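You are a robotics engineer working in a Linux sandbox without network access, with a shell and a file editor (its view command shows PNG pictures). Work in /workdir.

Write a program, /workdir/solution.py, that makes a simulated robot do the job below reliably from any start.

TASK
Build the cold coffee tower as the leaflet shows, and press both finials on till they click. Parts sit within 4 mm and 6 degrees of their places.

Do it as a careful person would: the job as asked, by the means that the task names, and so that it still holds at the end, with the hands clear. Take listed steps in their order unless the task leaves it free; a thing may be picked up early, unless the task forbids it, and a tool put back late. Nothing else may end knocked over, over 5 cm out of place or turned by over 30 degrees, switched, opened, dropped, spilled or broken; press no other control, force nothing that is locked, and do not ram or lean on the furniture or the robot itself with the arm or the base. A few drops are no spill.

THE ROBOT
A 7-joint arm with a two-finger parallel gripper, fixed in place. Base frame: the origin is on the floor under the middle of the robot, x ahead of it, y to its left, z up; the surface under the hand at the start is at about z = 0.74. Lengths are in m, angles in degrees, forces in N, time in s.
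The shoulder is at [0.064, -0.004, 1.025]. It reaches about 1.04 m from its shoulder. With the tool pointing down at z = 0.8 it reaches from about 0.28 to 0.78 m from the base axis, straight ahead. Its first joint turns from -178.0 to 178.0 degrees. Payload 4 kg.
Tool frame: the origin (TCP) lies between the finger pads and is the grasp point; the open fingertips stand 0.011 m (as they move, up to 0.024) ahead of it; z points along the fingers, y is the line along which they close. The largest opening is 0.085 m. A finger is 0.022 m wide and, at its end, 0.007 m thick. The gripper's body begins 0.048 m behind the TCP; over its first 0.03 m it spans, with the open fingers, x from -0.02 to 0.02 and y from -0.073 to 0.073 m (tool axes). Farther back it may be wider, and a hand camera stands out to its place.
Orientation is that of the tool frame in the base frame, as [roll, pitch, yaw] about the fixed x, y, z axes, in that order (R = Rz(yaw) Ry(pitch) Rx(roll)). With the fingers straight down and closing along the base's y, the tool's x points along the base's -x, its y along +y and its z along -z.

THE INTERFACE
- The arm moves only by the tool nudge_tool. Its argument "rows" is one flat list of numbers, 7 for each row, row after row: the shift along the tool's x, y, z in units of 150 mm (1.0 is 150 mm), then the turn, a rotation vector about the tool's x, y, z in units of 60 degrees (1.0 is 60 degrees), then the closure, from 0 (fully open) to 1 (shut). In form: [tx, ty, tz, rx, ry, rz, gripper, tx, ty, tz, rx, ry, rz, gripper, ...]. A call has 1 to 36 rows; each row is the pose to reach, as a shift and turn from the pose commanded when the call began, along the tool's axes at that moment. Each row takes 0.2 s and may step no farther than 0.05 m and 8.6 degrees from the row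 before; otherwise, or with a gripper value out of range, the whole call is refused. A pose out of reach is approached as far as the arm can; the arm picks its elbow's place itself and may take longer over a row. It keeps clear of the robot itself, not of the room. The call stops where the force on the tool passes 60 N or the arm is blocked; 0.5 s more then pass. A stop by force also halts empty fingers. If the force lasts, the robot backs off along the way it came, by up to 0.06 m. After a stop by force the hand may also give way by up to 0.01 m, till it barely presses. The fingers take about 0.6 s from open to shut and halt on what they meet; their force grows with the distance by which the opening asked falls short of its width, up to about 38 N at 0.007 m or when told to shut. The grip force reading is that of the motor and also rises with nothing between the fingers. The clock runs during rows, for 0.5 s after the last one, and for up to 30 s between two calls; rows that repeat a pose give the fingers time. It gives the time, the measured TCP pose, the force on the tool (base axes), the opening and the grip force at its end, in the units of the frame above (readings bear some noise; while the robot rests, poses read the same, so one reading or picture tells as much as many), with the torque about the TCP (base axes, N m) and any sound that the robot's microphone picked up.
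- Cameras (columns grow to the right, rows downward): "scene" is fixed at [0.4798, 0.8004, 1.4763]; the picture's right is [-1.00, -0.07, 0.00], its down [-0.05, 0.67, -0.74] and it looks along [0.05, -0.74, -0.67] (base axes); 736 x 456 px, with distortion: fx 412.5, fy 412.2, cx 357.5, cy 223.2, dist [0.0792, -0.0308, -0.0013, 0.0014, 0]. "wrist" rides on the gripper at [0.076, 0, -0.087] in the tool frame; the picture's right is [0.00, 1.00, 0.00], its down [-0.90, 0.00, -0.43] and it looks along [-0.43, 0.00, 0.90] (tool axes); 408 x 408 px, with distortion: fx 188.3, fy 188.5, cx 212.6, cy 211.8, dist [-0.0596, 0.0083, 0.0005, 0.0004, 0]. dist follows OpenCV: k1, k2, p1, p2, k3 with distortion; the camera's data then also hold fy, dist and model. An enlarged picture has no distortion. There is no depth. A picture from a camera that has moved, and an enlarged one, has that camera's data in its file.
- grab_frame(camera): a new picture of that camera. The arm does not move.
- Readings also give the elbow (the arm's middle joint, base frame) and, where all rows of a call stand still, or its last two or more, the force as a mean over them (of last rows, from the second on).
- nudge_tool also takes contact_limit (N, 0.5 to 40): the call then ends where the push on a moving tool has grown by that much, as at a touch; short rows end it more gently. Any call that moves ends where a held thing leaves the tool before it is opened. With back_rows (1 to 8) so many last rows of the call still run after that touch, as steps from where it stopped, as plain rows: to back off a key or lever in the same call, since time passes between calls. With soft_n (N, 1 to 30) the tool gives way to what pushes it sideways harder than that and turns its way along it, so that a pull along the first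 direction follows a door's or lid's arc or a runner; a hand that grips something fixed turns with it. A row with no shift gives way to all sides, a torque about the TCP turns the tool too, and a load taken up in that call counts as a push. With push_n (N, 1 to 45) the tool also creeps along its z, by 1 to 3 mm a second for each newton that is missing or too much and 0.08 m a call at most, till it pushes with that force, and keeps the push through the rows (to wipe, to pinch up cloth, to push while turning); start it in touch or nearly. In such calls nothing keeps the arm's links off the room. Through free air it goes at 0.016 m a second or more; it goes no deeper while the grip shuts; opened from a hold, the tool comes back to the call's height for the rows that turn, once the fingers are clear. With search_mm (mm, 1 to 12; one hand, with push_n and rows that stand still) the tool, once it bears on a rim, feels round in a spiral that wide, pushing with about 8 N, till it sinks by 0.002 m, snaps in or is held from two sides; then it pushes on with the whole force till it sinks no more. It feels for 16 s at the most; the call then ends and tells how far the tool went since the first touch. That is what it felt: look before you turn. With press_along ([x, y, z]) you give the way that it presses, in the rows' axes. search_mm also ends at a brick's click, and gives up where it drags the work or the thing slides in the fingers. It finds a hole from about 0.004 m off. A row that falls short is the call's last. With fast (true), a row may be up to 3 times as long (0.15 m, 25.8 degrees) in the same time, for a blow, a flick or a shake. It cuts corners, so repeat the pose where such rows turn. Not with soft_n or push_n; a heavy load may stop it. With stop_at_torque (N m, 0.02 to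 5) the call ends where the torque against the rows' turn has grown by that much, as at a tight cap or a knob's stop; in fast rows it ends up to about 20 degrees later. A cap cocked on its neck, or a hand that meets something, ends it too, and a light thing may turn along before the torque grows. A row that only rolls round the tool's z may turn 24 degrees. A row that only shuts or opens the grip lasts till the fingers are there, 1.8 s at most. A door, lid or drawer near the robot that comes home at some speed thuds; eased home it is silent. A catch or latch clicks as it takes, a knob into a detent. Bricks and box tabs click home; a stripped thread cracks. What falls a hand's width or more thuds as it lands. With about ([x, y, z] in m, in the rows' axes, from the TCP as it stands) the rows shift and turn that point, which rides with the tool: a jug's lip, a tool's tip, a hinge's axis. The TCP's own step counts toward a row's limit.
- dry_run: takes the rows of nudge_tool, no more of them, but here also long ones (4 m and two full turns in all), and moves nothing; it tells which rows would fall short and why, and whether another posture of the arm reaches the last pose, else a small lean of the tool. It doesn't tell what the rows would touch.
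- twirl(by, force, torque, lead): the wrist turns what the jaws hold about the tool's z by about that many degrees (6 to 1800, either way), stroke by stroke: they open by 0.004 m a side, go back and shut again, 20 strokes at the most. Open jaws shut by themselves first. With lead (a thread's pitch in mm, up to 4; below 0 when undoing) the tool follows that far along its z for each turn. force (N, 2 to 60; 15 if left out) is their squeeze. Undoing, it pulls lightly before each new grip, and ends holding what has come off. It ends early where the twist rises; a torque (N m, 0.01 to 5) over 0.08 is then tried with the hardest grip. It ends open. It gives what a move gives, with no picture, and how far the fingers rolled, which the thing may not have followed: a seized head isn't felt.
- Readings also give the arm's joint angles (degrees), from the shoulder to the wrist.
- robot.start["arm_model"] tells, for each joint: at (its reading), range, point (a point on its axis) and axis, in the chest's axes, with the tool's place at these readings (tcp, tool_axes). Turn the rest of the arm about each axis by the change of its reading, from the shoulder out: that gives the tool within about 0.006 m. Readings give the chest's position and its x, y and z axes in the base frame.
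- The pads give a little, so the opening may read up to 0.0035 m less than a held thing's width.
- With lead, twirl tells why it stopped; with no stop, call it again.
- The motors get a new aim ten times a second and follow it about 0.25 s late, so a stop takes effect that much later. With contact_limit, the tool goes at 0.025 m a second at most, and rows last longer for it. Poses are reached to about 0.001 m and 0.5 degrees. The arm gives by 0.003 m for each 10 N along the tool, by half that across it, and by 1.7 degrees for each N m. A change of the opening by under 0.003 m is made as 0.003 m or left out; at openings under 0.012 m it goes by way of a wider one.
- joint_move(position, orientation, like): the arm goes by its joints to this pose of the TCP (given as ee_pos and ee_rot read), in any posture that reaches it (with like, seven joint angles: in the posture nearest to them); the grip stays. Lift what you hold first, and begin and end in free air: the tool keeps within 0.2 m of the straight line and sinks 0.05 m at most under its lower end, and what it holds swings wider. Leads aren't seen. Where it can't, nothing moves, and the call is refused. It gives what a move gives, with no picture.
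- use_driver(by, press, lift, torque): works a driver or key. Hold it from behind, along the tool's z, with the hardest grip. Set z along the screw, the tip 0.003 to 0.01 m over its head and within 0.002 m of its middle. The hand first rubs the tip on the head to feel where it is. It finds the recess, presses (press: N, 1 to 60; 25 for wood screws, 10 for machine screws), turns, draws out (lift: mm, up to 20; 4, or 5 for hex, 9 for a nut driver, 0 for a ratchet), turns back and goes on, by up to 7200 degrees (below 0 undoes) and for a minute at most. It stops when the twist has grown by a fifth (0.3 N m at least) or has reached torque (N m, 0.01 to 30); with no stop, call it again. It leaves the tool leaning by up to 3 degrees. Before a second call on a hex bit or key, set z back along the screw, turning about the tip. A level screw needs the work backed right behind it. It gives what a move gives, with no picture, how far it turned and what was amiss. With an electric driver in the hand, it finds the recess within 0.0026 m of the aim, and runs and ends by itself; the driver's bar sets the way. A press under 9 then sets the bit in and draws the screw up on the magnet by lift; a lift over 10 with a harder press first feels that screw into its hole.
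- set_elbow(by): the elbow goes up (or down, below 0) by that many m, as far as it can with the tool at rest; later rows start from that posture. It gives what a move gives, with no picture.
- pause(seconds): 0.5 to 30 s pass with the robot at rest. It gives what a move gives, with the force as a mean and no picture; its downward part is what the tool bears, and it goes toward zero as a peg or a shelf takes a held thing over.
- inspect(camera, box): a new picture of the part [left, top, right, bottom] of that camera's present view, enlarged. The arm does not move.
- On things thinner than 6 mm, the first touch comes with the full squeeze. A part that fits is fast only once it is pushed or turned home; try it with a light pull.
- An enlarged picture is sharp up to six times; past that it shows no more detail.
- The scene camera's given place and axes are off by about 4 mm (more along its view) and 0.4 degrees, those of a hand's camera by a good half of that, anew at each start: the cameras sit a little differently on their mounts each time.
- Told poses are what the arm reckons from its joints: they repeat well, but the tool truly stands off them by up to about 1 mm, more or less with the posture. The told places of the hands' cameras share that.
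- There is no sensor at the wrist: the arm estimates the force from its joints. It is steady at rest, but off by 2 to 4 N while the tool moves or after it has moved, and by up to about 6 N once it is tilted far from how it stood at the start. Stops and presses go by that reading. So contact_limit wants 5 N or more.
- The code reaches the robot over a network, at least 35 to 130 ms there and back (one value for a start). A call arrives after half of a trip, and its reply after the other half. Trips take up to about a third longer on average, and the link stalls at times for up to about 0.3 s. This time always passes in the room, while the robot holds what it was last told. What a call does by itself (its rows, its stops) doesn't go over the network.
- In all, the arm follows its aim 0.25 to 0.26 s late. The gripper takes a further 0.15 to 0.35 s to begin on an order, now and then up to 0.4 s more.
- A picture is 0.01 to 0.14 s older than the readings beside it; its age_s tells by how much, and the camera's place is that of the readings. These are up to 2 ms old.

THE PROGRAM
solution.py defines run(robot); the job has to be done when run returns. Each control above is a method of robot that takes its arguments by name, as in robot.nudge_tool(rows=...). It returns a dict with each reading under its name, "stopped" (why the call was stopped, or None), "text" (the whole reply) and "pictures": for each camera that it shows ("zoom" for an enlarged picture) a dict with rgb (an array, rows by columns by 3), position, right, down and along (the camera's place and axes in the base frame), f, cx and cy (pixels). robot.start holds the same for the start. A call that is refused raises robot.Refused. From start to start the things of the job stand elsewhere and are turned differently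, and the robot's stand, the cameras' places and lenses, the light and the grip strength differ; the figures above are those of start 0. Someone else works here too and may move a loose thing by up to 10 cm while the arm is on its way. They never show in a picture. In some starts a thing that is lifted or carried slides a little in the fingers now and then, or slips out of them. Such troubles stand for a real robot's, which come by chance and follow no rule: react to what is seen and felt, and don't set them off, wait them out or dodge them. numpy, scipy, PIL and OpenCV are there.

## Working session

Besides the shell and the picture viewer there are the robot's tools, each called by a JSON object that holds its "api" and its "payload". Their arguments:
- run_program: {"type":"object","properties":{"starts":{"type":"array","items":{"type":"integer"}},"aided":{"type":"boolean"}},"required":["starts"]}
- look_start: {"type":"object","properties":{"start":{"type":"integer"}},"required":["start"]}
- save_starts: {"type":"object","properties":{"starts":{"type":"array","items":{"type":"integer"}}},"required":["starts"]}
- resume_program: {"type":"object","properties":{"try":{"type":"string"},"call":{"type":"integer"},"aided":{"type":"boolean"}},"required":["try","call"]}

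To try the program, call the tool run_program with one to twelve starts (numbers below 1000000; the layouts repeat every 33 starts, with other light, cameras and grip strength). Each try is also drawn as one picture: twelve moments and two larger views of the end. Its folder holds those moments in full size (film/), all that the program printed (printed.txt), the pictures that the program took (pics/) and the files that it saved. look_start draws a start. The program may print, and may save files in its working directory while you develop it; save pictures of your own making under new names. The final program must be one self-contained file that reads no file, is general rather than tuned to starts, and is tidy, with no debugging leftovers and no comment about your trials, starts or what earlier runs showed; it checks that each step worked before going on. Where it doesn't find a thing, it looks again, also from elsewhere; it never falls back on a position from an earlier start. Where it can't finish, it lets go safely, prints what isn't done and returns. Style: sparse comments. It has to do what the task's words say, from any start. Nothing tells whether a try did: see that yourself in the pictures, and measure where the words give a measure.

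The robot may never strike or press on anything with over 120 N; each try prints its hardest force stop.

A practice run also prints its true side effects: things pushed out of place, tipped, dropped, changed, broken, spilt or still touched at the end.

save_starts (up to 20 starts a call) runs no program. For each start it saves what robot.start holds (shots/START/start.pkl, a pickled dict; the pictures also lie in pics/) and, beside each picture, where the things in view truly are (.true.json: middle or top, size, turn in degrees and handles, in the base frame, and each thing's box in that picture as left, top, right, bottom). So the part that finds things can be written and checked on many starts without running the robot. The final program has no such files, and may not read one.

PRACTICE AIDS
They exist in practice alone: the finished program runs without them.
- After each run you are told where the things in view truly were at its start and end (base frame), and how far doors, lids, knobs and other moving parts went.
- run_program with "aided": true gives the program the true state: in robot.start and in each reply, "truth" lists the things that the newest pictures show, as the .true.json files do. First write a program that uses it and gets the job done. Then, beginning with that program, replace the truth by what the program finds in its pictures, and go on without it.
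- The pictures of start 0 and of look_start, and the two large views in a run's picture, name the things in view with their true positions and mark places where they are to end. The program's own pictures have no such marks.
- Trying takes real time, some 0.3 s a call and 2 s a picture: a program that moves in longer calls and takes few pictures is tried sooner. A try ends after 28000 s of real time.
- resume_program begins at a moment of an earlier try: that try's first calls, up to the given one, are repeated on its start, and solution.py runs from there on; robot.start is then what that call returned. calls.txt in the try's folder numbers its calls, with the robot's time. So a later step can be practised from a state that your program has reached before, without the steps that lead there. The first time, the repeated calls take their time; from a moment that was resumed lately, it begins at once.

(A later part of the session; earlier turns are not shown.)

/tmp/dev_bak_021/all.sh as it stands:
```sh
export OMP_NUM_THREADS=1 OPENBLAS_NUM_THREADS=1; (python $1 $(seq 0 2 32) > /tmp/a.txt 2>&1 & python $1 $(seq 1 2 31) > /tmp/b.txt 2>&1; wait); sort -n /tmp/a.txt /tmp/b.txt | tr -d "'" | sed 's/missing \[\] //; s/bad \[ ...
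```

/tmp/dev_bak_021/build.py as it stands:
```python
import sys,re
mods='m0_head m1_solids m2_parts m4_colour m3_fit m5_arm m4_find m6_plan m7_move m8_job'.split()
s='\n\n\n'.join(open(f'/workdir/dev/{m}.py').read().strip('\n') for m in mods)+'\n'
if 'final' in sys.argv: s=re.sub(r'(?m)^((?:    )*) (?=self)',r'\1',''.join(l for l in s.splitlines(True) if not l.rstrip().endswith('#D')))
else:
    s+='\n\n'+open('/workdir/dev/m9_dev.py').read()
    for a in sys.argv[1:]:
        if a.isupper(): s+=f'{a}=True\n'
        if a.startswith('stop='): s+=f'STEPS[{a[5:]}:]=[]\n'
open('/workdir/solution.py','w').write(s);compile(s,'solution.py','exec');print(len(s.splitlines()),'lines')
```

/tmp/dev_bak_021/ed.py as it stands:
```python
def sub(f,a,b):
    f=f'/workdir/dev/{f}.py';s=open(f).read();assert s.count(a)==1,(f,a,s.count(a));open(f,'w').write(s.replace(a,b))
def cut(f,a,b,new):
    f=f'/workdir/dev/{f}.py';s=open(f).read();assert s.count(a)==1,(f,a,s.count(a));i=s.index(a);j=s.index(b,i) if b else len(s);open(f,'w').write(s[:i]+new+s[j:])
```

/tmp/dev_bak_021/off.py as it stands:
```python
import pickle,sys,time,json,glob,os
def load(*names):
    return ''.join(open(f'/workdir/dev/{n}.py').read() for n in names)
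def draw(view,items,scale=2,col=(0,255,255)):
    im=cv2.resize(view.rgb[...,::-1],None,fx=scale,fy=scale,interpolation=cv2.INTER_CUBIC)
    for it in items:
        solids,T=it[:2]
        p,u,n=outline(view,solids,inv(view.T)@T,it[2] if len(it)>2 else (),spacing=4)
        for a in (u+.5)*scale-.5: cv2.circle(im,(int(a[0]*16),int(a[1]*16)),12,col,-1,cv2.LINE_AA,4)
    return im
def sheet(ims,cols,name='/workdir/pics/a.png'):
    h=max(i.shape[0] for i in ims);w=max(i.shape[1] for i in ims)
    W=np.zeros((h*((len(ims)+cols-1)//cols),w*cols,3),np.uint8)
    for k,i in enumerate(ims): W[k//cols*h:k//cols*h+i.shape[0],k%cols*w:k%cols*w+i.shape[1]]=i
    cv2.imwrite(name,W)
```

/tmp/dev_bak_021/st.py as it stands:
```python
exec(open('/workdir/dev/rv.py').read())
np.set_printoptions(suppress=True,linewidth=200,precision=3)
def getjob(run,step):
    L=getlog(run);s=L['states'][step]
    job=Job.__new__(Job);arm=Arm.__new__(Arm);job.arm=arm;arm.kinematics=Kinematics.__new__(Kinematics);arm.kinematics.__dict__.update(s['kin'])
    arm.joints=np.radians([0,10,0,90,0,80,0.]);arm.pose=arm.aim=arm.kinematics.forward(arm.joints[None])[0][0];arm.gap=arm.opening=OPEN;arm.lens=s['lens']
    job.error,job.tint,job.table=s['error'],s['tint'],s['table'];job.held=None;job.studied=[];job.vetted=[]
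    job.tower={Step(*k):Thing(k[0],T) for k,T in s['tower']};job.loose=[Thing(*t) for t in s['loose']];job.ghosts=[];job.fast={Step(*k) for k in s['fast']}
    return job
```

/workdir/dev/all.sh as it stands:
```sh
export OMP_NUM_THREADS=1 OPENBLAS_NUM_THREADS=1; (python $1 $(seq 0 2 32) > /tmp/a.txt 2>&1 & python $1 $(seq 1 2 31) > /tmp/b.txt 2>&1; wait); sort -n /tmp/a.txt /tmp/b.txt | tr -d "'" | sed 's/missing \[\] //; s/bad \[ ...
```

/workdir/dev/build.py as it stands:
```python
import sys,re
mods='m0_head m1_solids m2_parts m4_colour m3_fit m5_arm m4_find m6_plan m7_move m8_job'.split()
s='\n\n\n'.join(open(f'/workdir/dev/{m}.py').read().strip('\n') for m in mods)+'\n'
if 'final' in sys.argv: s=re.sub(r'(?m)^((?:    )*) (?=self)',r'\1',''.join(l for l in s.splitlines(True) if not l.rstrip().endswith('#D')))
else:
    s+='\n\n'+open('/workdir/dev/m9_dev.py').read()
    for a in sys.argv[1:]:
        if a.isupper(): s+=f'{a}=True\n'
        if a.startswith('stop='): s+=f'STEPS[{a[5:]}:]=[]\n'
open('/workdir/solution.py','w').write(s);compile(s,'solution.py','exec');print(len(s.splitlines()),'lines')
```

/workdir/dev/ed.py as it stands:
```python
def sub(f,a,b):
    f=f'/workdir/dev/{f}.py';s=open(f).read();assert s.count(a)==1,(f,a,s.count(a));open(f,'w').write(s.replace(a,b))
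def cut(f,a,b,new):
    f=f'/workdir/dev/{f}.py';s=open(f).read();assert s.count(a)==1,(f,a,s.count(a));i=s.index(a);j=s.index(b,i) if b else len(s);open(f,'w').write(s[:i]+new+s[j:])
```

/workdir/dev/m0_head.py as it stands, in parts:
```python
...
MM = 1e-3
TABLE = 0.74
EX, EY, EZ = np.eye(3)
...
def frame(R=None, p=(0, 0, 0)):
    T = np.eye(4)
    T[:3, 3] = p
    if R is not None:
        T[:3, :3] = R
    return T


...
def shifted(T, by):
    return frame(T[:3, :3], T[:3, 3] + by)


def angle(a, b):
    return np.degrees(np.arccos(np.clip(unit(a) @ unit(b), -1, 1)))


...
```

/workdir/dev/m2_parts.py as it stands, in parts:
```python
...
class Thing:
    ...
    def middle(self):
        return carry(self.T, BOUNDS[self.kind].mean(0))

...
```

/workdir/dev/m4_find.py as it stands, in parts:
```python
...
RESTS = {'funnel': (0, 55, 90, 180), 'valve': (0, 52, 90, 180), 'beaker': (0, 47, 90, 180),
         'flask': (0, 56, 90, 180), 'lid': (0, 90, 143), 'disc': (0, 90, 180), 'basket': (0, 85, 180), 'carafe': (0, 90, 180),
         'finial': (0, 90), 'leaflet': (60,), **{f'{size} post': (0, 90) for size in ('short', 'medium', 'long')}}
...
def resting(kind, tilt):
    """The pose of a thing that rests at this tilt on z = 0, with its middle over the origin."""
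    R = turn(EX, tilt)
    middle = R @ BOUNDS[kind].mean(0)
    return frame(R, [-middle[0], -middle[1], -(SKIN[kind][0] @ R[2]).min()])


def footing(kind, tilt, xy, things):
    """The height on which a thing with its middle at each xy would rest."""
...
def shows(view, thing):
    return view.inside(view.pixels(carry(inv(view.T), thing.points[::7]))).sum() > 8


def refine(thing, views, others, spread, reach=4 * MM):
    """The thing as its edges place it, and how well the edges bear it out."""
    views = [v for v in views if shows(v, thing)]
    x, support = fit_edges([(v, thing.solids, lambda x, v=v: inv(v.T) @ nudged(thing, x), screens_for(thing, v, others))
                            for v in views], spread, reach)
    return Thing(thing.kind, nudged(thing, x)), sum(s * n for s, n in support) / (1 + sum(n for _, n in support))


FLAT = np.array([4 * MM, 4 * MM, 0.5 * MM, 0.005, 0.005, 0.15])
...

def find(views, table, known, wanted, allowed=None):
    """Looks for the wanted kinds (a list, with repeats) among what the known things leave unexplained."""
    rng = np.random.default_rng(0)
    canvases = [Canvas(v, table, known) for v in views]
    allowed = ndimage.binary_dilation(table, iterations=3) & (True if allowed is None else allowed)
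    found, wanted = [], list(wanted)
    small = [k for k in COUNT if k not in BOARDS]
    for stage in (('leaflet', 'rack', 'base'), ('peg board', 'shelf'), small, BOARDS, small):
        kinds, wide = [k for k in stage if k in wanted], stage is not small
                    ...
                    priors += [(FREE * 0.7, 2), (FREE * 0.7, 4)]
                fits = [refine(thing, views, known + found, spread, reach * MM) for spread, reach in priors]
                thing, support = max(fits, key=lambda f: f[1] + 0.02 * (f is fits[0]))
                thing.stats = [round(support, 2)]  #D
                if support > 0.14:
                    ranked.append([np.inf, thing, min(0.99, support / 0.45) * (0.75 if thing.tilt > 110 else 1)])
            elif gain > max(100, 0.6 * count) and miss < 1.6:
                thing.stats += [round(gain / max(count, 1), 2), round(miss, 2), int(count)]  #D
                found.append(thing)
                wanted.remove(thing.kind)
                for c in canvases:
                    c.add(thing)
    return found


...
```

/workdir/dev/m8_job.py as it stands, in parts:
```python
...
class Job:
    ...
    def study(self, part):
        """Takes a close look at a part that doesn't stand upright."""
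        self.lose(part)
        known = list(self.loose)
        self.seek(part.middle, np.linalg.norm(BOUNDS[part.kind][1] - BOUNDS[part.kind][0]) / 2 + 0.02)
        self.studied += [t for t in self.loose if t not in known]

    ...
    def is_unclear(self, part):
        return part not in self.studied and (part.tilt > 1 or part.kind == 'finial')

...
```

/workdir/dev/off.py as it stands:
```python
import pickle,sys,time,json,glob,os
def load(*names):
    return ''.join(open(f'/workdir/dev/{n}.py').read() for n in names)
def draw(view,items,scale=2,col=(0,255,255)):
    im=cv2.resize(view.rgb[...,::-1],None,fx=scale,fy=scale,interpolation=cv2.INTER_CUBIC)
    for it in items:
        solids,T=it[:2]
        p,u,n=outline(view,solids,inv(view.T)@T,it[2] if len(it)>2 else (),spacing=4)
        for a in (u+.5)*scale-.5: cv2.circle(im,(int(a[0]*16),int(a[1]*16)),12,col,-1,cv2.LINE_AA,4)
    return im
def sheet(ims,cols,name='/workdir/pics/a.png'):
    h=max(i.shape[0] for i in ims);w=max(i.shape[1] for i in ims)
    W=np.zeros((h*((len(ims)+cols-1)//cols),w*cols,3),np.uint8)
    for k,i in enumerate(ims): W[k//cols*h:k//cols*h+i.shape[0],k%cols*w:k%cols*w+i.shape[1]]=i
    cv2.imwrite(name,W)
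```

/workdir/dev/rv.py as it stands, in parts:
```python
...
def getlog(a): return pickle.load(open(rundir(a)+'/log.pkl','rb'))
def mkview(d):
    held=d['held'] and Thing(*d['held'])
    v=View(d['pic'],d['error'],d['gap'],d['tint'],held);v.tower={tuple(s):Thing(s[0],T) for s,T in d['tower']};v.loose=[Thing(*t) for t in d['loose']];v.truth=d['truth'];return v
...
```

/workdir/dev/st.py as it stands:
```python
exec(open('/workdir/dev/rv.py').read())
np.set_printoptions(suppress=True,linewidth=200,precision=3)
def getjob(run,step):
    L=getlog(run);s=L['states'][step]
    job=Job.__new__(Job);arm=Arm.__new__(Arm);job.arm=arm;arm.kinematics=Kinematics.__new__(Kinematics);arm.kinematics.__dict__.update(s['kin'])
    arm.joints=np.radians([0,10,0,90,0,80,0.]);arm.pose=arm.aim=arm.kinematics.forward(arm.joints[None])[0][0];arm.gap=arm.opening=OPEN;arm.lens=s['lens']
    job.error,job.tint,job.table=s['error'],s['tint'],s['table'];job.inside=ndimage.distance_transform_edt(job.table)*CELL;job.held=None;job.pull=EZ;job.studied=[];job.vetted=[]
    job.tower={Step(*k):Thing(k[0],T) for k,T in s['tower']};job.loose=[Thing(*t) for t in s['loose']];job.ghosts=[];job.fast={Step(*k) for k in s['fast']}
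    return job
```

{"api": "run_program", "payload": {"starts": [0,3,14], "aided": true}}

```text
start 0: the program ran to its end; ended at 422 s after 234 calls; force stops 0; side effects: none; picture: runs/024_start0/film.png
truly, at the start (base frame, m): tower base middle [0.542, -0.046, 0.76], turned -9.0 degrees; medium post middle [0.647, 0.235, 0.812], turned -90.0 degrees; medium post middle [0.647, 0.185, 0.812], turned -90.0 degrees; tower shelf middle [0.498, 0.133, 0.746], turned -165.0 degrees; short post middle [0.541, 0.339, 0.792], turned 34.0 degrees; short post middle [0.739, 0.103, 0.78], turned 125.0 degrees; tower shelf middle [0.446, 0.248, 0.746], turned -14.0 degrees; long post middle [0.646, 0.335, 0.824], turned -90.0 degrees; long post middle [0.647, 0.285, 0.824], turned -90.0 degrees; tower shelf middle [0.501, 0.347, 0.746], turned -3.0 degrees; small carafe middle [0.454, -0.193, 0.776], turned 86.0 degrees; china funnel middle [0.686, -0.52, 0.766], turned 62.0 degrees; amber beaker middle [0.735, -0.358, 0.778], turned 59.0 degrees; grounds basket middle [0.402, -0.354, 0.768], turned -168.0 degrees; spreader disc middle [0.544, -0.482, 0.748], turned -54.0 degrees; drip valve middle [0.547, -0.268, 0.764], turned 29.0 degrees
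truly, at the end (base frame, m): tower base middle [0.542, -0.046, 0.76], turned -9.0 degrees; medium post middle [0.647, 0.235, 0.812], turned -90.0 degrees; medium post middle [0.647, 0.185, 0.812], turned -90.0 degrees; tower shelf middle [0.498, 0.133, 0.746], turned -165.0 degrees; short post middle [0.541, 0.339, 0.792], turned 34.0 degrees; short post middle [0.739, 0.103, 0.78], turned 125.0 degrees; tower shelf middle [0.446, 0.248, 0.746], turned -14.0 degrees; long post middle [0.646, 0.335, 0.824], turned -90.0 degrees; long post middle [0.647, 0.285, 0.824], turned -90.0 degrees; tower shelf middle [0.501, 0.347, 0.746], turned -3.0 degrees; small carafe middle [0.454, -0.193, 0.776], turned 86.0 degrees; china funnel middle [0.686, -0.52, 0.766], turned 62.0 degrees; amber beaker middle [0.735, -0.358, 0.778], turned 59.0 degrees; grounds basket middle [0.402, -0.354, 0.768], turned -168.0 degrees; spreader disc middle [0.403, -0.505, 0.768], turned -46.0 degrees; drip valve middle [0.547, -0.268, 0.764], turned 29.0 degrees

start 3: the program ran to its end; ended at 408 s after 215 calls; force stops 0; side effects: none; picture: runs/024_start3/film.png
truly, at the start (base frame, m): tower base middle [0.486, -0.105, 0.76], turned -95.0 degrees; medium post middle [0.555, 0.224, 0.812], turned -76.0 degrees; medium post middle [0.567, 0.175, 0.812], turned -76.0 degrees; tower shelf middle [0.39, 0.055, 0.746], turned -2.0 degrees; short post middle [0.326, 0.131, 0.792], turned -151.0 degrees; short post middle [0.64, -0.028, 0.78], turned 155.0 degrees; tower shelf middle [0.384, 0.138, 0.746], turned 5.0 degrees; long post middle [0.531, 0.321, 0.824], turned -76.0 degrees; long post middle [0.543, 0.272, 0.824], turned -76.0 degrees; tower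 shelf middle [0.34, 0.233, 0.746], turned 0.0 degrees; small carafe middle [0.407, -0.28, 0.776], turned -103.0 degrees; china funnel middle [0.412, -0.373, 0.766], turned 130.0 degrees; amber beaker middle [0.617, -0.104, 0.778], turned 103.0 degrees; grounds basket middle [0.302, -0.372, 0.768], turned 146.0 degrees; spreader disc middle [0.376, -0.501, 0.748], turned -34.0 degrees; drip valve middle [0.625, -0.561, 0.764], turned -129.0 degrees
truly, at the end (base frame, m): tower base middle [0.486, -0.105, 0.76], turned -95.0 degrees; medium post middle [0.555, 0.224, 0.812], turned -76.0 degrees; medium post middle [0.567, 0.175, 0.812], turned -76.0 degrees; tower shelf middle [0.39, 0.055, 0.746], turned -2.0 degrees; short post middle [0.326, 0.131, 0.792], turned -151.0 degrees; short post middle [0.64, -0.028, 0.78], turned 155.0 degrees; tower shelf middle [0.384, 0.138, 0.746], turned 5.0 degrees; long post middle [0.531, 0.321, 0.824], turned -76.0 degrees; long post middle [0.543, 0.272, 0.824], turned -76.0 degrees; tower shelf middle [0.34, 0.233, 0.746], turned 0.0 degrees; small carafe middle [0.407, -0.28, 0.776], turned -103.0 degrees; china funnel middle [0.412, -0.373, 0.766], turned 130.0 degrees; amber beaker middle [0.617, -0.104, 0.778], turned 103.0 degrees; grounds basket middle [0.302, -0.372, 0.768], turned 146.0 degrees; spreader disc middle [0.298, -0.52, 0.767], turned 90.0 degrees; drip valve middle [0.625, -0.561, 0.764], turned -129.0 degrees

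start 14: the program ran to its end; ended at 492 s after 240 calls; force stops 0; side effects: none; picture: runs/024_start14/film.png
truly, at the start (base frame, m): tower base middle [0.387, -0.07, 0.76], turned 166.0 degrees; medium post middle [0.609, 0.263, 0.812], turned -96.0 degrees; medium post middle [0.604, 0.214, 0.812], turned -96.0 degrees; tower shelf middle [0.395, 0.097, 0.746], turned 12.0 degrees; short post middle [0.266, 0.104, 0.78], turned -25.0 degrees; short post middle [0.419, 0.353, 0.792], turned 136.0 degrees; tower shelf middle [0.338, 0.203, 0.746], turned 6.0 degrees; long post middle [0.619, 0.363, 0.824], turned -96.0 degrees; long post middle [0.614, 0.313, 0.824], turned -96.0 degrees; tower shelf middle [0.445, 0.328, 0.746], turned -23.0 degrees; small carafe middle [0.592, -0.013, 0.776], turned 165.0 degrees; china funnel middle [0.462, -0.24, 0.766], turned -75.0 degrees; amber beaker middle [0.466, -0.465, 0.778], turned -85.0 degrees; grounds basket middle [0.346, -0.234, 0.768], turned -93.0 degrees; spreader disc middle [0.654, -0.323, 0.748], turned -69.0 degrees; drip valve middle [0.659, -0.208, 0.764], turned 166.0 degrees
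truly, at the end (base frame, m): tower base middle [0.387, -0.07, 0.76], turned 166.0 degrees; medium post middle [0.609, 0.263, 0.812], turned -96.0 degrees; medium post middle [0.604, 0.214, 0.812], turned -96.0 degrees; tower shelf middle [0.395, 0.097, 0.746], turned 12.0 degrees; short post middle [0.266, 0.104, 0.78], turned -25.0 degrees; short post middle [0.419, 0.353, 0.792], turned 136.0 degrees; tower shelf middle [0.338, 0.203, 0.746], turned 6.0 degrees; long post middle [0.619, 0.363, 0.824], turned -96.0 degrees; long post middle [0.614, 0.313, 0.824], turned -96.0 degrees; tower shelf middle [0.445, 0.328, 0.746], turned -23.0 degrees; small carafe middle [0.592, -0.013, 0.776], turned 165.0 degrees; china funnel middle [0.462, -0.24, 0.766], turned -75.0 degrees; amber beaker middle [0.466, -0.465, 0.778], turned -85.0 degrees; grounds basket middle [0.346, -0.234, 0.768], turned -93.0 degrees; spreader disc middle [0.342, -0.526, 0.748], turned -132.0 degrees; drip valve middle [0.659, -0.208, 0.764], turned 166.0 degrees
```

```bash
cd /workdir; for s in 0 3 14; do echo == $s; grep -vE "seek|relocate.*s0.[2-9]" runs/024_start$s/log.txt | cut -c1-120 | head -48; done
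```

```text
== 0
10 POSTURE [ -1. -0. -0. 106. -9. 71. 72.] [ 6. -0. 7. 106. -9. 71. 72.]
13 POSTURE [-34. 1. -0. 105. -9. 72. 78.] [-11. 0. 23. 106. -9. 72. 78.]
34 survey [ 0.0004 0.0001 0.0006 -0.0007 0.  0.0027] []
34 STATE disc 0 v12 true(1.4 -0.6 0.0) tilt 0/0
34  take upturned disc c3.2 lean -35 [ 3. 5. 27.] q [-27. 63. 7. 66. 37. 50. 77.]
82  grip s0.23 best s0.23 (0, 0, 1) (-1.4 -0.2 0.1 -0.0 1.0 0.0) v15
97  found disc [ 0.403 -0.504 0.768] 90 0.38 3.47 0.19 7919
97 STATE disc 90 v17 true(0.5 -0.9 0.6) tilt 90/90
97  take upturned disc c4.9 lean -102 [-1. 5. 4.] q [-49. 56. 2. 71. 12. 54. 87.]
114  draw in [0.08 0. 0. ] 0.08
120  grip s0.25 best s0.25 (0, 0, 1) (-1.0 0.0 1.0 -0.0 -0.6 -0.1) v20
134  found disc [ 0.403 -0.498 0.747] 1 0.47 2.53 0.32 1767
134 STATE disc 0 v22 true(-2.0 -2.3 0.0) tilt 180/0
134  take upturned disc c2.9 lean -45 [ 6. 2. 27.] q [-35. 75. 4. 44. 34. 87. 52.]
141  relocate upturned disc s0.14 [ 2.7 1.1 -0. ] 0.0deg v24
150 TROUBLE the fingers missed the upturned disc
155  found disc [ 0.4 -0.501 0.747] 180 0.42 3.45 0.05 1678
161  found disc [ 0.4 -0.501 0.742] 1 0.56 3.65 0.04 13478
161 STATE disc 0 v28 true(0.2 -1.0 6.0) tilt 180/0
161  take upturned disc c4.1 lean -45 [ 6. 2. 30.] q [-36. 76. 4. 41. 34. 89. 51.]
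181  draw in [0.07 0.04 0. ] 0.08
192  grip s0.10 best s0.18 (0, 0, 1.2) (0.3 0.1 -4.9 -0.1 -5.2 0.0) v31
206  found disc [ 0.4 -0.5 0.766] 90 0.36 3.62 0.1 7844
206 STATE disc 90 v33 true(-0.3 -1.3 -0.4) tilt 90/90
206  take upturned disc c5.1 lean 102 [2. 5. 4.] q [-63. 58. -2. 65. -12. 61. 113.]
223  draw in [0.08 0. 0. ] 0.08
224  text: stopped in row 6: the held thing left the tool; the commanded pose is now the measured one
224 TROUBLE stopped in row 6: the held thing left the tool; the commanded pose is now the measured one
231  found disc [ 0.458 -0.505 0.748] 2 0.51 3.34 0.17 1693
231 STATE disc 0 v37 true(0.6 -1.3 0.0) tilt 0/0
231  take upturned disc c3.0 lean -35 [ 4. 4. 27.] q [-36. 75. 4. 37. 28. 85. 59.]
257  grip s0.23 best s0.23 (0, 0, 1) (-0.9 -0.3 0.2 -0.0 0.7 0.0) v40
267 STATE lid 0 v40
267  take upturned lid c5.9 lean 55 [ -3. -11. 24.] q [-69. 61. -5. 97. -37. 69. 159.]
290  grip s0.33 best s0.33 (0, 0, 1) (-0.6 -0.1 0.3 -0.2 0.5 -0.2) v43
304  found lid [ 0.399 -0.255 0.769] 90 0.36 2.38 0.8 7546
304 STATE lid 90 v45
304  take upturned lid c7.1 lean 102 [ 2. 12. 0.] q [-51. 38. -4. 111. -18. 32. 107.]
321  draw in [0.05 0. 0. ] 0.07
328  grip s0.32 best s0.32 (0, 0, 1) (-0.6 -0.0 0.4 -0.0 -0.2 0.1) v48
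343  found lid [ 0.402 -0.26 0.755] 143 0.41 3.18 0.56 1431
348  found lid [ 0.401 -0.259 0.755] 143 0.35 3.45 0.35 12046
348 STATE upturned lid 143 v52
348  take upturned lid c12.6 lean -115 [ 8. 13. 1.] q [ -26. 60. 1. 73. 13. 81. -130.]
376 REFUSED [-18. 30. 7. 113. 75. 61. -77.] [-13. 37. 11. 136. 137. 20. -27.] [ 0.396 -0.246 0.824]
382 POSTURE [-13. 37. 11. 136. 137. 20. -27.] [ -5. 30. 22. 136. 123. 11. -12.]
382  grip s0.44 best s0.44 (0, 0, 1) (1.3 0.0 1.3 0.0 -0.2 0.0) v55
391 LAY True
== 3
11 POSTURE [ -1. -0. -0. 106. -9. 71. 72.] [ 10. -1. 12. 107. -9. 71. 73.]
13 POSTURE [-34. 1. -0. 105. -9. 72. 78.] [ -7. 0. 28. 106. -10. 72. 78.]
34 survey [ 0.0011 -0.002 -0.0013 0.0064 -0.0031 0.0011] []
34 STATE disc 0 v12 true(-0.2 -1.0 -0.0) tilt 0/0
34  take upturned disc c3.0 lean -35 [ 5. 3. 27.] q [-39. 64. 4. 63. 31. 70. 55.]
66  relocate upturned disc s0.06 [ 0.3 -0. -0. ] 0.0deg v14
66  presence upturned disc s0.00 g-2.9 n12991 v14
69 TROUBLE the upturned disc is not where it was
74  found disc [ 0.35 -0.444 0.747] 0 0.58 3.57 0.17 1503
74 STATE disc 0 v16 true(0.2 -1.5 -0.0) tilt 0/0
74  take upturned disc c3.0 lean -35 [ 1. -5. 27.] q [-68. 71. -2. 46. -16. 94. -28.]
101  grip s0.26 best s0.26 (0, 0, 1) (-0.7 0.1 0.4 0.2 0.1 -0.1) v19
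114  found disc [ 0.339 -0.5 0.768] 90 0.37 3.65 0.19 7816
114 STATE disc 90 v21 true(-0.3 -0.5 0.6) tilt 90/90
114  take upturned disc c4.9 lean -102 [-0. 5. 4.] q [-53. 51. 3. 82. 14. 46. 90.]
131  draw in [0.05 0. 0. ] 0.11
138  grip s0.22 best s0.22 (0, 0, 1) (-0.7 -0.1 0.9 -0.0 -0.7 -0.1) v24
153  found disc [ 0.341 -0.499 0.747] 180 0.4 3.8 0.04 1632
159  found disc [ 0.341 -0.499 0.742] 1 0.54 3.89 0.03 13703
159 STATE disc 0 v28 true(-0.4 -0.9 5.7) tilt 180/0
159  take upturned disc c4.0 lean -45 [ 6. 2. 30.] q [-39. 70. 4. 55. 34. 82. 47.]
187  grip s0.09 best s0.15 (0, 0, 1.2) (0.2 0.1 -3.6 0.1 -5.9 -0.1) v31
201  found disc [ 0.308 -0.525 0.748] 1 0.58 3.58 0.22 11697
201 STATE disc 0 v33 true(-0.7 -1.1 0.0) tilt 0/0
201  take upturned disc c2.9 lean -35 [ 5. 0. 27.] q [-48. 67. 3. 55. 27. 79. 49.]
220  draw in [0.08 0. 0. ] 0.08
230  grip s0.27 best s0.27 (0, 0, 1) (-0.3 0.0 0.3 0.2 0.3 -0.1) v36
245  found disc [ 0.298 -0.519 0.766] 90 0.26 3.14 0.17 6575
245 STATE lid 0 v38
245  take upturned lid c4.1 lean -24 [ 3. -1. 26.] q [-35. 42. -1. 114. -4. 48. -5.]
263  draw in [0.08 0. 0. ] 0.08
276  grip s0.33 best s0.33 (0, 0, 1) (-0.2 0.0 1.2 0.3 0.0 -0.1) v41
290  found lid [0.293 0.377 0.768] 90 0.37 2.95 0.54 7456
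290 STATE lid 90 v43
290  take upturned lid c5.8 lean -102 [-0. 8. 1.] q [ 45. 40. -4. 109. -18. 32. -77.]
306  draw in [0.11 0. 0. ] 0.06
314  grip s0.36 best s0.36 (0, 0, 1) (0.6 -0.1 0.1 -0.0 0.4 -0.1) v46
329  found lid [0.298 0.383 0.756] 143 0.46 3.3 0.53 1836
335  found lid [0.298 0.383 0.755] 143 0.45 3.02 0.84 9881
335 STATE upturned lid 143 v50
335  take upturned lid c5.8 lean -90 [-0. 13. 16.] q [ 87. 65. 4. 79. 36. 77. -150.]
348  draw in [0.08 0. 0. ] 0.07
360 POSTURE [ 73. 39. 6. 112. 23. 28. 2.] [ 72. 34. 6. 110. 21. 34. 6.]
360  grip s0.39 best s0.39 (0, 0, 1) (0.6 -0.1 1.5 0.0 -0.5 0.1) v53
369 LAY True
373  found lid [0.306 0.38 0.768] 90 0.39 3.1 0.45 6822
373 STATE lid 90 v55
373  take lid c3.2 lean 45 [ 7. 7. 40.] q [ 11. 60. -10. 108. -61. 57. -72.]
== 14
19 POSTURE [ -1. -0. -0. 106. -9. 71. 72.] [-20. 0. -19. 106. -8. 71. 72.]
42 survey [-0.0004 -0.0003 0.0006 -0.0025 -0.0001 0.0005] []
42 STATE disc 0 v12 true(-0.9 -0.3 -0.0) tilt 0/0
42  take upturned disc c3.0 lean -24 [ 1. 4. 26.] q [-17. 72. 3. 38. 21. 77. 71.]
89  grip s0.25 best s0.25 (0, 0, 1) (-1.4 -0.0 1.2 0.0 -0.3 -0.0) v15
104  found disc [ 0.339 -0.341 0.768] 90 0.35 3.69 0.16 7906
104 STATE disc 90 v17 true(-0.5 -0.5 0.6) tilt 90/90
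104  take upturned disc c5.0 lean -102 [-1. 5. 4.] q [-39. 41. 4. 108. 17. 33. 73.]
124  draw in [0.05 0. 0. ] 0.1
131  grip s0.21 best s0.21 (0, 0, 1) (-0.4 -0.0 0.7 -0.0 -0.5 -0.1) v20
146  found disc [ 0.337 -0.346 0.744] 2 0.45 3.73 0.09 1672
146 STATE disc 0 v22 true(0.4 0.0 3.8) tilt 180/0
146  take upturned disc c3.4 lean -24 [-0. -0. 28.] q [-30. 44. 8. 108. 33. 35. 55.]
166  draw in [0.05 0. 0. ] 0.1
176  grip s0.20 best s0.20 (0, 0, 1) (-1.6 -0.2 -1.3 -0.0 -0.8 0.0) v25
191  found disc [ 0.319 -0.374 0.747] 1 0.49 3.57 0.24 12004
191 STATE disc 0 v27 true(-0.6 -0.5 0.0) tilt 0/0
191  take upturned disc c2.9 lean -24 [ 3. 2. 26.] q [-35. 45. 7. 104. 31. 39. 55.]
210  draw in [0.08 0. 0. ] 0.08
219  grip s0.23 best s0.24 (0, 0, 1.2) (-2.2 -0.0 2.5 -0.3 -1.3 0.1) v30
234  found disc [ 0.321 -0.344 0.767] 90 0.3 3.04 0.29 6839
234 STATE disc 90 v32 true(-0.1 -0.1 0.6) tilt 90/90
234  take upturned disc c5.0 lean -102 [0. 5. 4.] q [-41. 40. 4. 110. 17. 32. 74.]
251  draw in [0.08 0. 0. ] 0.09
259  grip s0.20 best s0.20 (0, 0, 1) (-1.1 -0.1 0.9 -0.0 -0.9 -0.1) v35
275  found disc [ 0.317 -0.345 0.745] 1 0.38 3.63 0.13 1704
275 STATE disc 0 v37 true(-0.3 -0.1 -0.0) tilt 180/0
275  take upturned disc c2.9 lean -24 [ 3. 2. 26.] q [-31. 43. 8. 110. 34. 35. 53.]
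285  relocate upturned disc s0.18 [ 1.9 0.5 -0. ] 0.0deg v39
293 TROUBLE the upturned disc slipped out
301  found disc [ 0.23 -0.266 0.768] 103 0.15 1.44 0.25 728
301 STATE lid 0 v41
301  take upturned lid c4.1 lean -45 [-5. -3. 26.] q [-81. 61. -7. 81. -44. 61. -45.]
331  grip s0.35 best s0.35 (0, 0, 1) (-0.3 0.2 0.9 0.4 0.1 -0.4) v44
346  found lid [ 0.32 -0.377 0.769] 90 0.39 3.06 0.59 7672
346 STATE lid 90 v46
346  take upturned lid c5.8 lean -102 [0. 8. 1.] q [-66. 43. -3. 100. -14. 42. -60.]
365  draw in [0.08 0. 0. ] 0.09
373  grip s0.46 best s0.46 (0, 0, 1) (0.1 -0.1 -0.2 -0.0 0.3 -0.1) v49
390  found lid [ 0.32 -0.377 0.755] 144 0.38 3.32 0.46 1472
396  found lid [ 0.32 -0.377 0.755] 143 0.45 3.28 0.55 10061
396 STATE upturned lid 143 v53
396  take upturned lid c6.0 lean -90 [-2. 12. 16.] q [ -24. 63. 5. 85. 41. 71. -149.]
412  draw in [0.08 0. 0. ] 0.08
416 REFUSED [ -19. 57. 7. 76. 35. 84. -140.] [-44. 48. 2. 91. 16. 55. 125.] [ 0.324 -0.381 0.821]
432  grip s0.38 best s0.38 (0, 0, 1) (0.5 -0.0 -0.2 0.0 -0.3 0.4) v56
442 LAY True
446  found lid [ 0.321 -0.38 0.766] 90 0.33 2.2 0.82 6896
```

```bash
cd /workdir; export OMP_NUM_THREADS=1 OPENBLAS_NUM_THREADS=1; cat > /tmp/g.py <<'E'
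import sys;A=sys.argv[1:];sys.argv=['x']
exec(open('/workdir/dev/st.py').read())
for run in ('024_start0','024_start3','024_start14'):
    L=getlog(run);prev=None
    for i,d in enumerate(L['views']):
        c=[t for t in d['truth'] if t['name']=='spreader disc']
        if i<13 or not c or d['held'] or c[0]['tilt'] not in(0,180): continue
        v=mkview(d);m=np.array(c[0]['centre']);others=[t for t in [*v.tower.values(),*v.loose] if t.name!='disc']
        hs=[Thing('disc',frame(p=np.r_[m[:2],TABLE])@resting('disc',t)) for t in (0,180)]
        if not shows(v,hs[0]): continue
        sp=[4*MM,4*MM,1e-4,1e-4,1e-4,1e-3]
        one=[refine(h,[v],others,sp)[1] for h in hs]
        two=[refine(h,[v,prev[1]],others,sp)[1] for h in hs] if prev and prev[0]==i-1 else [0,0]
        e=v.T[:3,3]-m
        print(run[9:],i,c[0]['tilt'],f'px/mm {v.f/np.linalg.norm(e)/1e3:.1f} ang {angle(e,EZ):.0f}',np.round(one,2),np.round(two,2));prev=i,v
E
python3 /tmp/g.py; S=0.6 C=4 python3 dev/rv.py 024_start3 27p 28p 32p 33p
```

```text
0 13 0 px/mm 0.8 ang 55 [0.42 0.27] [0 0]
0 14 0 px/mm 5.7 ang 62 [0.22 0.08] [0.25 0.11]
0 21 180 px/mm 1.1 ang 0 [0.51 0.5 ] [0 0]
0 22 180 px/mm 1.2 ang 34 [0.48 0.53] [0.43 0.46]
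0 23 180 px/mm 0.8 ang 65 [0.32 0.46] [0.32 0.5 ]
0 24 180 px/mm 5.4 ang 72 [0.1 0.2] [0.14 0.24]
0 25 180 px/mm 1.1 ang 2 [0.51 0.49] [0.14 0.21]
0 26 180 px/mm 1.2 ang 32 [0.32 0.37] [0.29 0.42]
0 27 180 px/mm 3.2 ang 0 [0.27 0.46] [0.23 0.41]
0 28 180 px/mm 3.2 ang 35 [0.2  0.35] [0.15 0.37]
0 29 180 px/mm 0.8 ang 65 [0.25 0.45] [0.22 0.34]
0 30 180 px/mm 5.7 ang 72 [0.11 0.19] [0.14 0.27]
0 36 0 px/mm 1.2 ang 13 [0.62 0.23] [0 0]
0 37 0 px/mm 1.1 ang 35 [0.45 0.24] [0.49 0.18]
0 38 0 px/mm 0.8 ang 55 [0.45 0.25] [0.42 0.22]
0 39 0 px/mm 5.7 ang 61 [0.25 0.06] [0.29 0.11]
3 13 0 px/mm 0.8 ang 55 [0.43 0.25] [0 0]
3 14 0 px/mm 5.5 ang 63 [0.29 0.11] [0.2  0.08]
3 15 0 px/mm 1.1 ang 9 [0.61 0.2 ] [0.61 0.2 ]
3 16 0 px/mm 1.1 ang 38 [0.55 0.17] [0.58 0.16]
3 17 0 px/mm 0.9 ang 58 [0.46 0.24] [0.49 0.12]
3 18 0 px/mm 5.7 ang 62 [0.25 0.07] [0.29 0.1 ]
3 25 180 px/mm 1.1 ang 0 [0.52 0.48] [0 0]
3 26 180 px/mm 1.1 ang 34 [0.34 0.35] [0.27 0.39]
3 27 180 px/mm 3.3 ang 1 [0.27 0.46] [0.23 0.42]
3 28 180 px/mm 3.3 ang 35 [0.21 0.37] [0.15 0.35]
3 29 180 px/mm 0.8 ang 65 [0.14 0.41] [0.18 0.37]
3 30 180 px/mm 5.6 ang 73 [0.09 0.2 ] [0.1  0.23]
3 32 0 px/mm 3.0 ang 9 [0.55 0.12] [0 0]
3 33 0 px/mm 3.3 ang 25 [0.58 0.07] [0.57 0.08]
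3 34 0 px/mm 0.8 ang 55 [0.42 0.25] [0.54 0.08]
3 35 0 px/mm 5.6 ang 62 [0.24 0.07] [0.27 0.1 ]
14 13 0 px/mm 0.8 ang 45 [0.46 0.31] [0 0]
14 14 0 px/mm 5.6 ang 51 [0.27 0.04] [0.3  0.12]
14 21 180 px/mm 1.1 ang 1 [0.45 0.48] [0 0]
14 22 180 px/mm 1.1 ang 33 [0.3  0.31] [0.21 0.37]
14 23 180 px/mm 0.8 ang 44 [0.36 0.51] [0.26 0.39]
14 24 180 px/mm 5.7 ang 52 [0.14 0.27] [0.18 0.31]
14 26 0 px/mm 3.0 ang 9 [0.51 0.1 ] [0 0]
14 27 0 px/mm 3.3 ang 25 [0.5  0.11] [0.43 0.09]
14 28 0 px/mm 0.8 ang 44 [0.49 0.28] [0.49 0.11]
14 29 0 px/mm 5.6 ang 52 [0.31 0.06] [0.34 0.07]
14 36 180 px/mm 1.1 ang 1 [0.45 0.48] [0 0]
14 37 180 px/mm 1.1 ang 33 [0.3  0.32] [0.22 0.39]
14 38 180 px/mm 0.8 ang 44 [0.36 0.52] [0.26 0.4 ]
14 39 180 px/mm 5.5 ang 53 [0.14 0.26] [0.18 0.31]
14 42 0 px/mm 1.1 ang 54 [0.42 0.21] [0 0]
14 47 0 px/mm 0.8 ang 34 [0.48 0.15] [0 0]
14 50 0 px/mm 1.1 ang 22 [0.39 0.13] [0 0]
14 51 0 px/mm 1.0 ang 46 [0.35 0.26] [0.37 0.18]
14 54 0 px/mm 0.6 ang 50 [0.41 0.29] [0 0]
14 59 0 px/mm 1.8 ang 34 [0.53 0.13] [0 0]
```

View /workdir/pics/a.png

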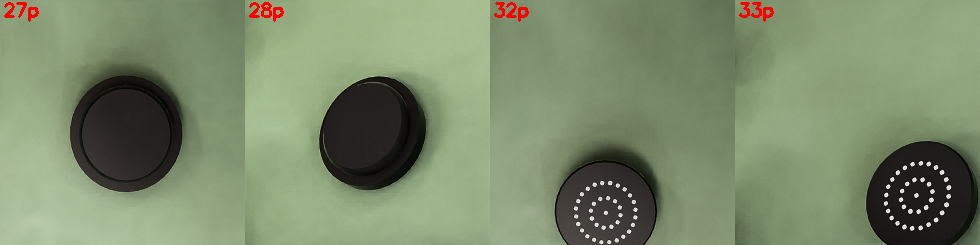

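```bash
cd /workdir/dev; cat > /tmp/e6.py <<'E'
from ed import *
sub('m4_find',"'disc': (0, 90, 180),","'disc': (0, 90),")
sub('m4_find','''def find(views,''','''def either_way_up(thing, views, others):
    """Decides which way up a flat thing lies, with its height held to that of its footing."""
    spot = np.r_[thing.middle[:2], footing(thing.kind, 0, thing.middle[None, :2], others)]
    if thing.tilt > 8 or thing.T[2, 3] > spot[2] + 5 * MM:
        return thing
    fits = [refine(Thing(thing.kind, shifted(resting(thing.kind, tilt), spot)), views, others, FLAT * [1, 1, 0.1, 0.1, 0.1, 0.1])
            for tilt in (0, 180)]
    return max(fits, key=lambda f: f[1])[0]


def find(views,''')
sub('m4_find',"                found.append(thing)\n","                found.append(either_way_up(thing, views, known + found) if thing.kind == 'disc' else thing)\n")
sub('m8_job',"(part.tilt > 1 or part.kind == 'finial')","(part.tilt > 1 or part.kind in ('finial', 'disc'))")
sub('m8_job','''"""Takes a close look at a part that doesn't stand upright."""''','''"""Takes a close look at a part whose way of lying is in doubt."""''')
E
PYTHONPATH=. python3 /tmp/e6.py; cd ..; cat dev/t_find.py | head -30; bash dev/all.sh dev/t_find.py | cut -c1-150
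```

```text
exec(open('dev/off.py').read()); exec(load('m0_head','m1_solids','m2_parts','m4_colour','m3_fit','m5_arm','data','m4_find'))
NAME={'tower base':'base','tower shelf':'shelf','small carafe':'carafe','china funnel':'funnel','amber beaker':'beaker','grounds basket':'basket','spreader disc':'disc','drip valve':'valve','water flask':'flask','flask lid':'lid'}
def one(n):
    st,log=survey(n);V=[View(p) for t,T,r,p in log if t=='survey']
    t0=time.time();table=table_top(V)
    wanted=[k for k in SOLIDS for _ in range(COUNT[k])]
    F=find(V,table,[],[k for k in wanted if k in BOARDS])
    E=calibrate(V,[f for f in F if f.kind!='leaflet'],[View(p) for t,T,r,p in log if t=='fingers'])
    rest=list(wanted)
    for t in F: rest.remove(t.kind)
    F+=find(V,table,F,rest)
    for t in F: wanted.remove(t.kind)
    bad=[];worst=0
    for t in truth(n)['things']:
        k=NAME.get(t['name'],t['name']);c=[f for f in F if f.kind==k]
        if not c: continue
        mid=lambda f: carry(f.T,EZ*t['size'][2]/2)
        f=min(c,key=lambda f:np.linalg.norm(mid(f)-t['centre']));e=np.linalg.norm(mid(f)-t['centre'])
        if k=='peg board': continue
        if e>.008 or abs(f.tilt-t['tilt'])>12: bad.append((k,round(e*1e3),round(f.tilt),t['tilt'],f.stats))
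        else: worst=max(worst,e)
    pickle.dump(E,open(f'/tmp/E{n}.pkl','wb'));pickle.dump([(f.kind,f.T,f.stats) for f in F],open(f'/tmp/found{n}.pkl','wb'))
    return f'{n} {time.time()-t0:.0f}s worst {worst*1e3:.1f} missing {wanted} bad {bad} odd {[(f.kind,round(f.tilt)) for f in F if (f.tilt>5 and f.kind not in("leaflet","finial")) or (f.kind=="finial" and abs(f.tilt-90)>8)]}'.replace('np.float64','').replace('np.float32',''),V,F
if __name__=='__main__':
    ns=[int(a) for a in sys.argv[1:]]
    for n in ns:
        s,V,F=one(n);print(s,flush=True)
    if len(ns)==1:
        print(' '.join(f'{f.kind}{f.stats}' for f in F).replace('np.float64','').replace('np.float32',''))
        sheet([draw(v,[(f.solids,f.T) for f in F],1) for v in V],4)
                                             ~~~~~^^^
                                             ~~~~~^^^
          ~~~^^^
          ~~~^^^
    s,V,F=one(n);print(s,flush=True)
    s,V,F=one(n);print(s,flush=True)
    wanted=[k for k in SOLIDS for _ in range(COUNT[k])]
    wanted=[k for k in SOLIDS for _ in range(COUNT[k])]
  File "/workdir/dev/t_find.py", line 27, in <module>
  File "/workdir/dev/t_find.py", line 27, in <module>
  File "/workdir/dev/t_find.py", line 6, in one
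  File "/workdir/dev/t_find.py", line 6, in one
KeyError: upturned disc
KeyError: upturned disc
Traceback (most recent call last):
Traceback (most recent call last):
```

```bash
cd /workdir; sed -i 's/wanted=\[k for k in SOLIDS/wanted=[k for k in COUNT/' dev/t_find.py; bash dev/all.sh dev/t_find.py | cut -c1-150 | sed 's/worst //' | paste - - 
```

```text
                                                                        ^^^^^^^	                                                                        ^^^^^^^
          ~~~^^^	          ~~~^^^
    pickle.dump(E,open(f/tmp/E{n}.pkl,wb));pickle.dump([(f.kind,f.T,f.stats) for f in F],open(f/tmp/found{n}.pkl,wb))	    pickle.dump(E,open(f/tmp/E{n}.pkl,wb));pickle.dump([(f.kind,f.T,f.stats) for f in F],open(f/tmp/found{n}.pkl,wb))
    s,V,F=one(n);print(s,flush=True)	    s,V,F=one(n);print(s,flush=True)
  File "/workdir/dev/t_find.py", line 22, in one	  File "/workdir/dev/t_find.py", line 22, in one
  File "/workdir/dev/t_find.py", line 27, in <module>	  File "/workdir/dev/t_find.py", line 27, in <module>
AttributeError: Thing object has no attribute stats	AttributeError: Thing object has no attribute stats
Traceback (most recent call last):	Traceback (most recent call last):
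```

```bash
cd /workdir; sed -i 's/f\.stats/getattr(f,"stats",[])/g; s/{getattr(f,"stats",\[\])}/{getattr(f,chr(115)+"tats",[])}/' dev/t_find.py; bash dev/all.sh dev/t_find.py | cut -c1-150 | sed 's/worst //' | paste - - 
```

```text
0 16s 1.9 	1 17s 2.8 
2 19s 1.7 odd [(flask, 58)]	3 19s 2.7 
4 17s 2.0 	5 18s 1.9 bad [(short post, 12, 2, 0, [0.2, (1.53), (1.14), 679])] odd [(short post, 90)]
6 19s 1.8 	7 19s 2.3 
8 19s 1.8 odd [(beaker, 90), (short post, 90), (short post, 90)]	9 18s 1.7 odd [(flask, 60)]
10 19s 1.5 	11 17s 1.7 
12 19s 1.9 odd [(flask, 59), (short post, 90), (funnel, 57)]	13 19s 2.2 odd [(flask, 92), (funnel, 57)]
14 18s 1.5 	15 16s 2.1 odd [(short post, 71), (finial, 0)]
16 17s 2.0 odd [(flask, 58)]	17 18s 1.1 odd [(valve, 53)]
18 18s 1.9 odd [(funnel, 53)]	19 19s 2.5 odd [(beaker, 90)]
20 18s 2.1 	21 20s 2.2 
22 17s 2.0 odd [(valve, 54)]	23 17s 1.6 
24 19s 3.1 odd [(flask, 58)]	25 17s 1.9 
26 17s 1.5 	27 19s 1.6 odd [(beaker, 90)]
28 18s 2.1 odd [(flask, 91)]	29 18s 1.9 
30 22s 1.9 odd [(flask, 91), (beaker, 89)]	31 16s 2.1 odd [(flask, 58)]
32 21s 2.2 odd [(beaker, 91), (flask, 76)]	
```

```bash
cd /workdir; python3 dev/build.py
```

```text
2106 lines
```

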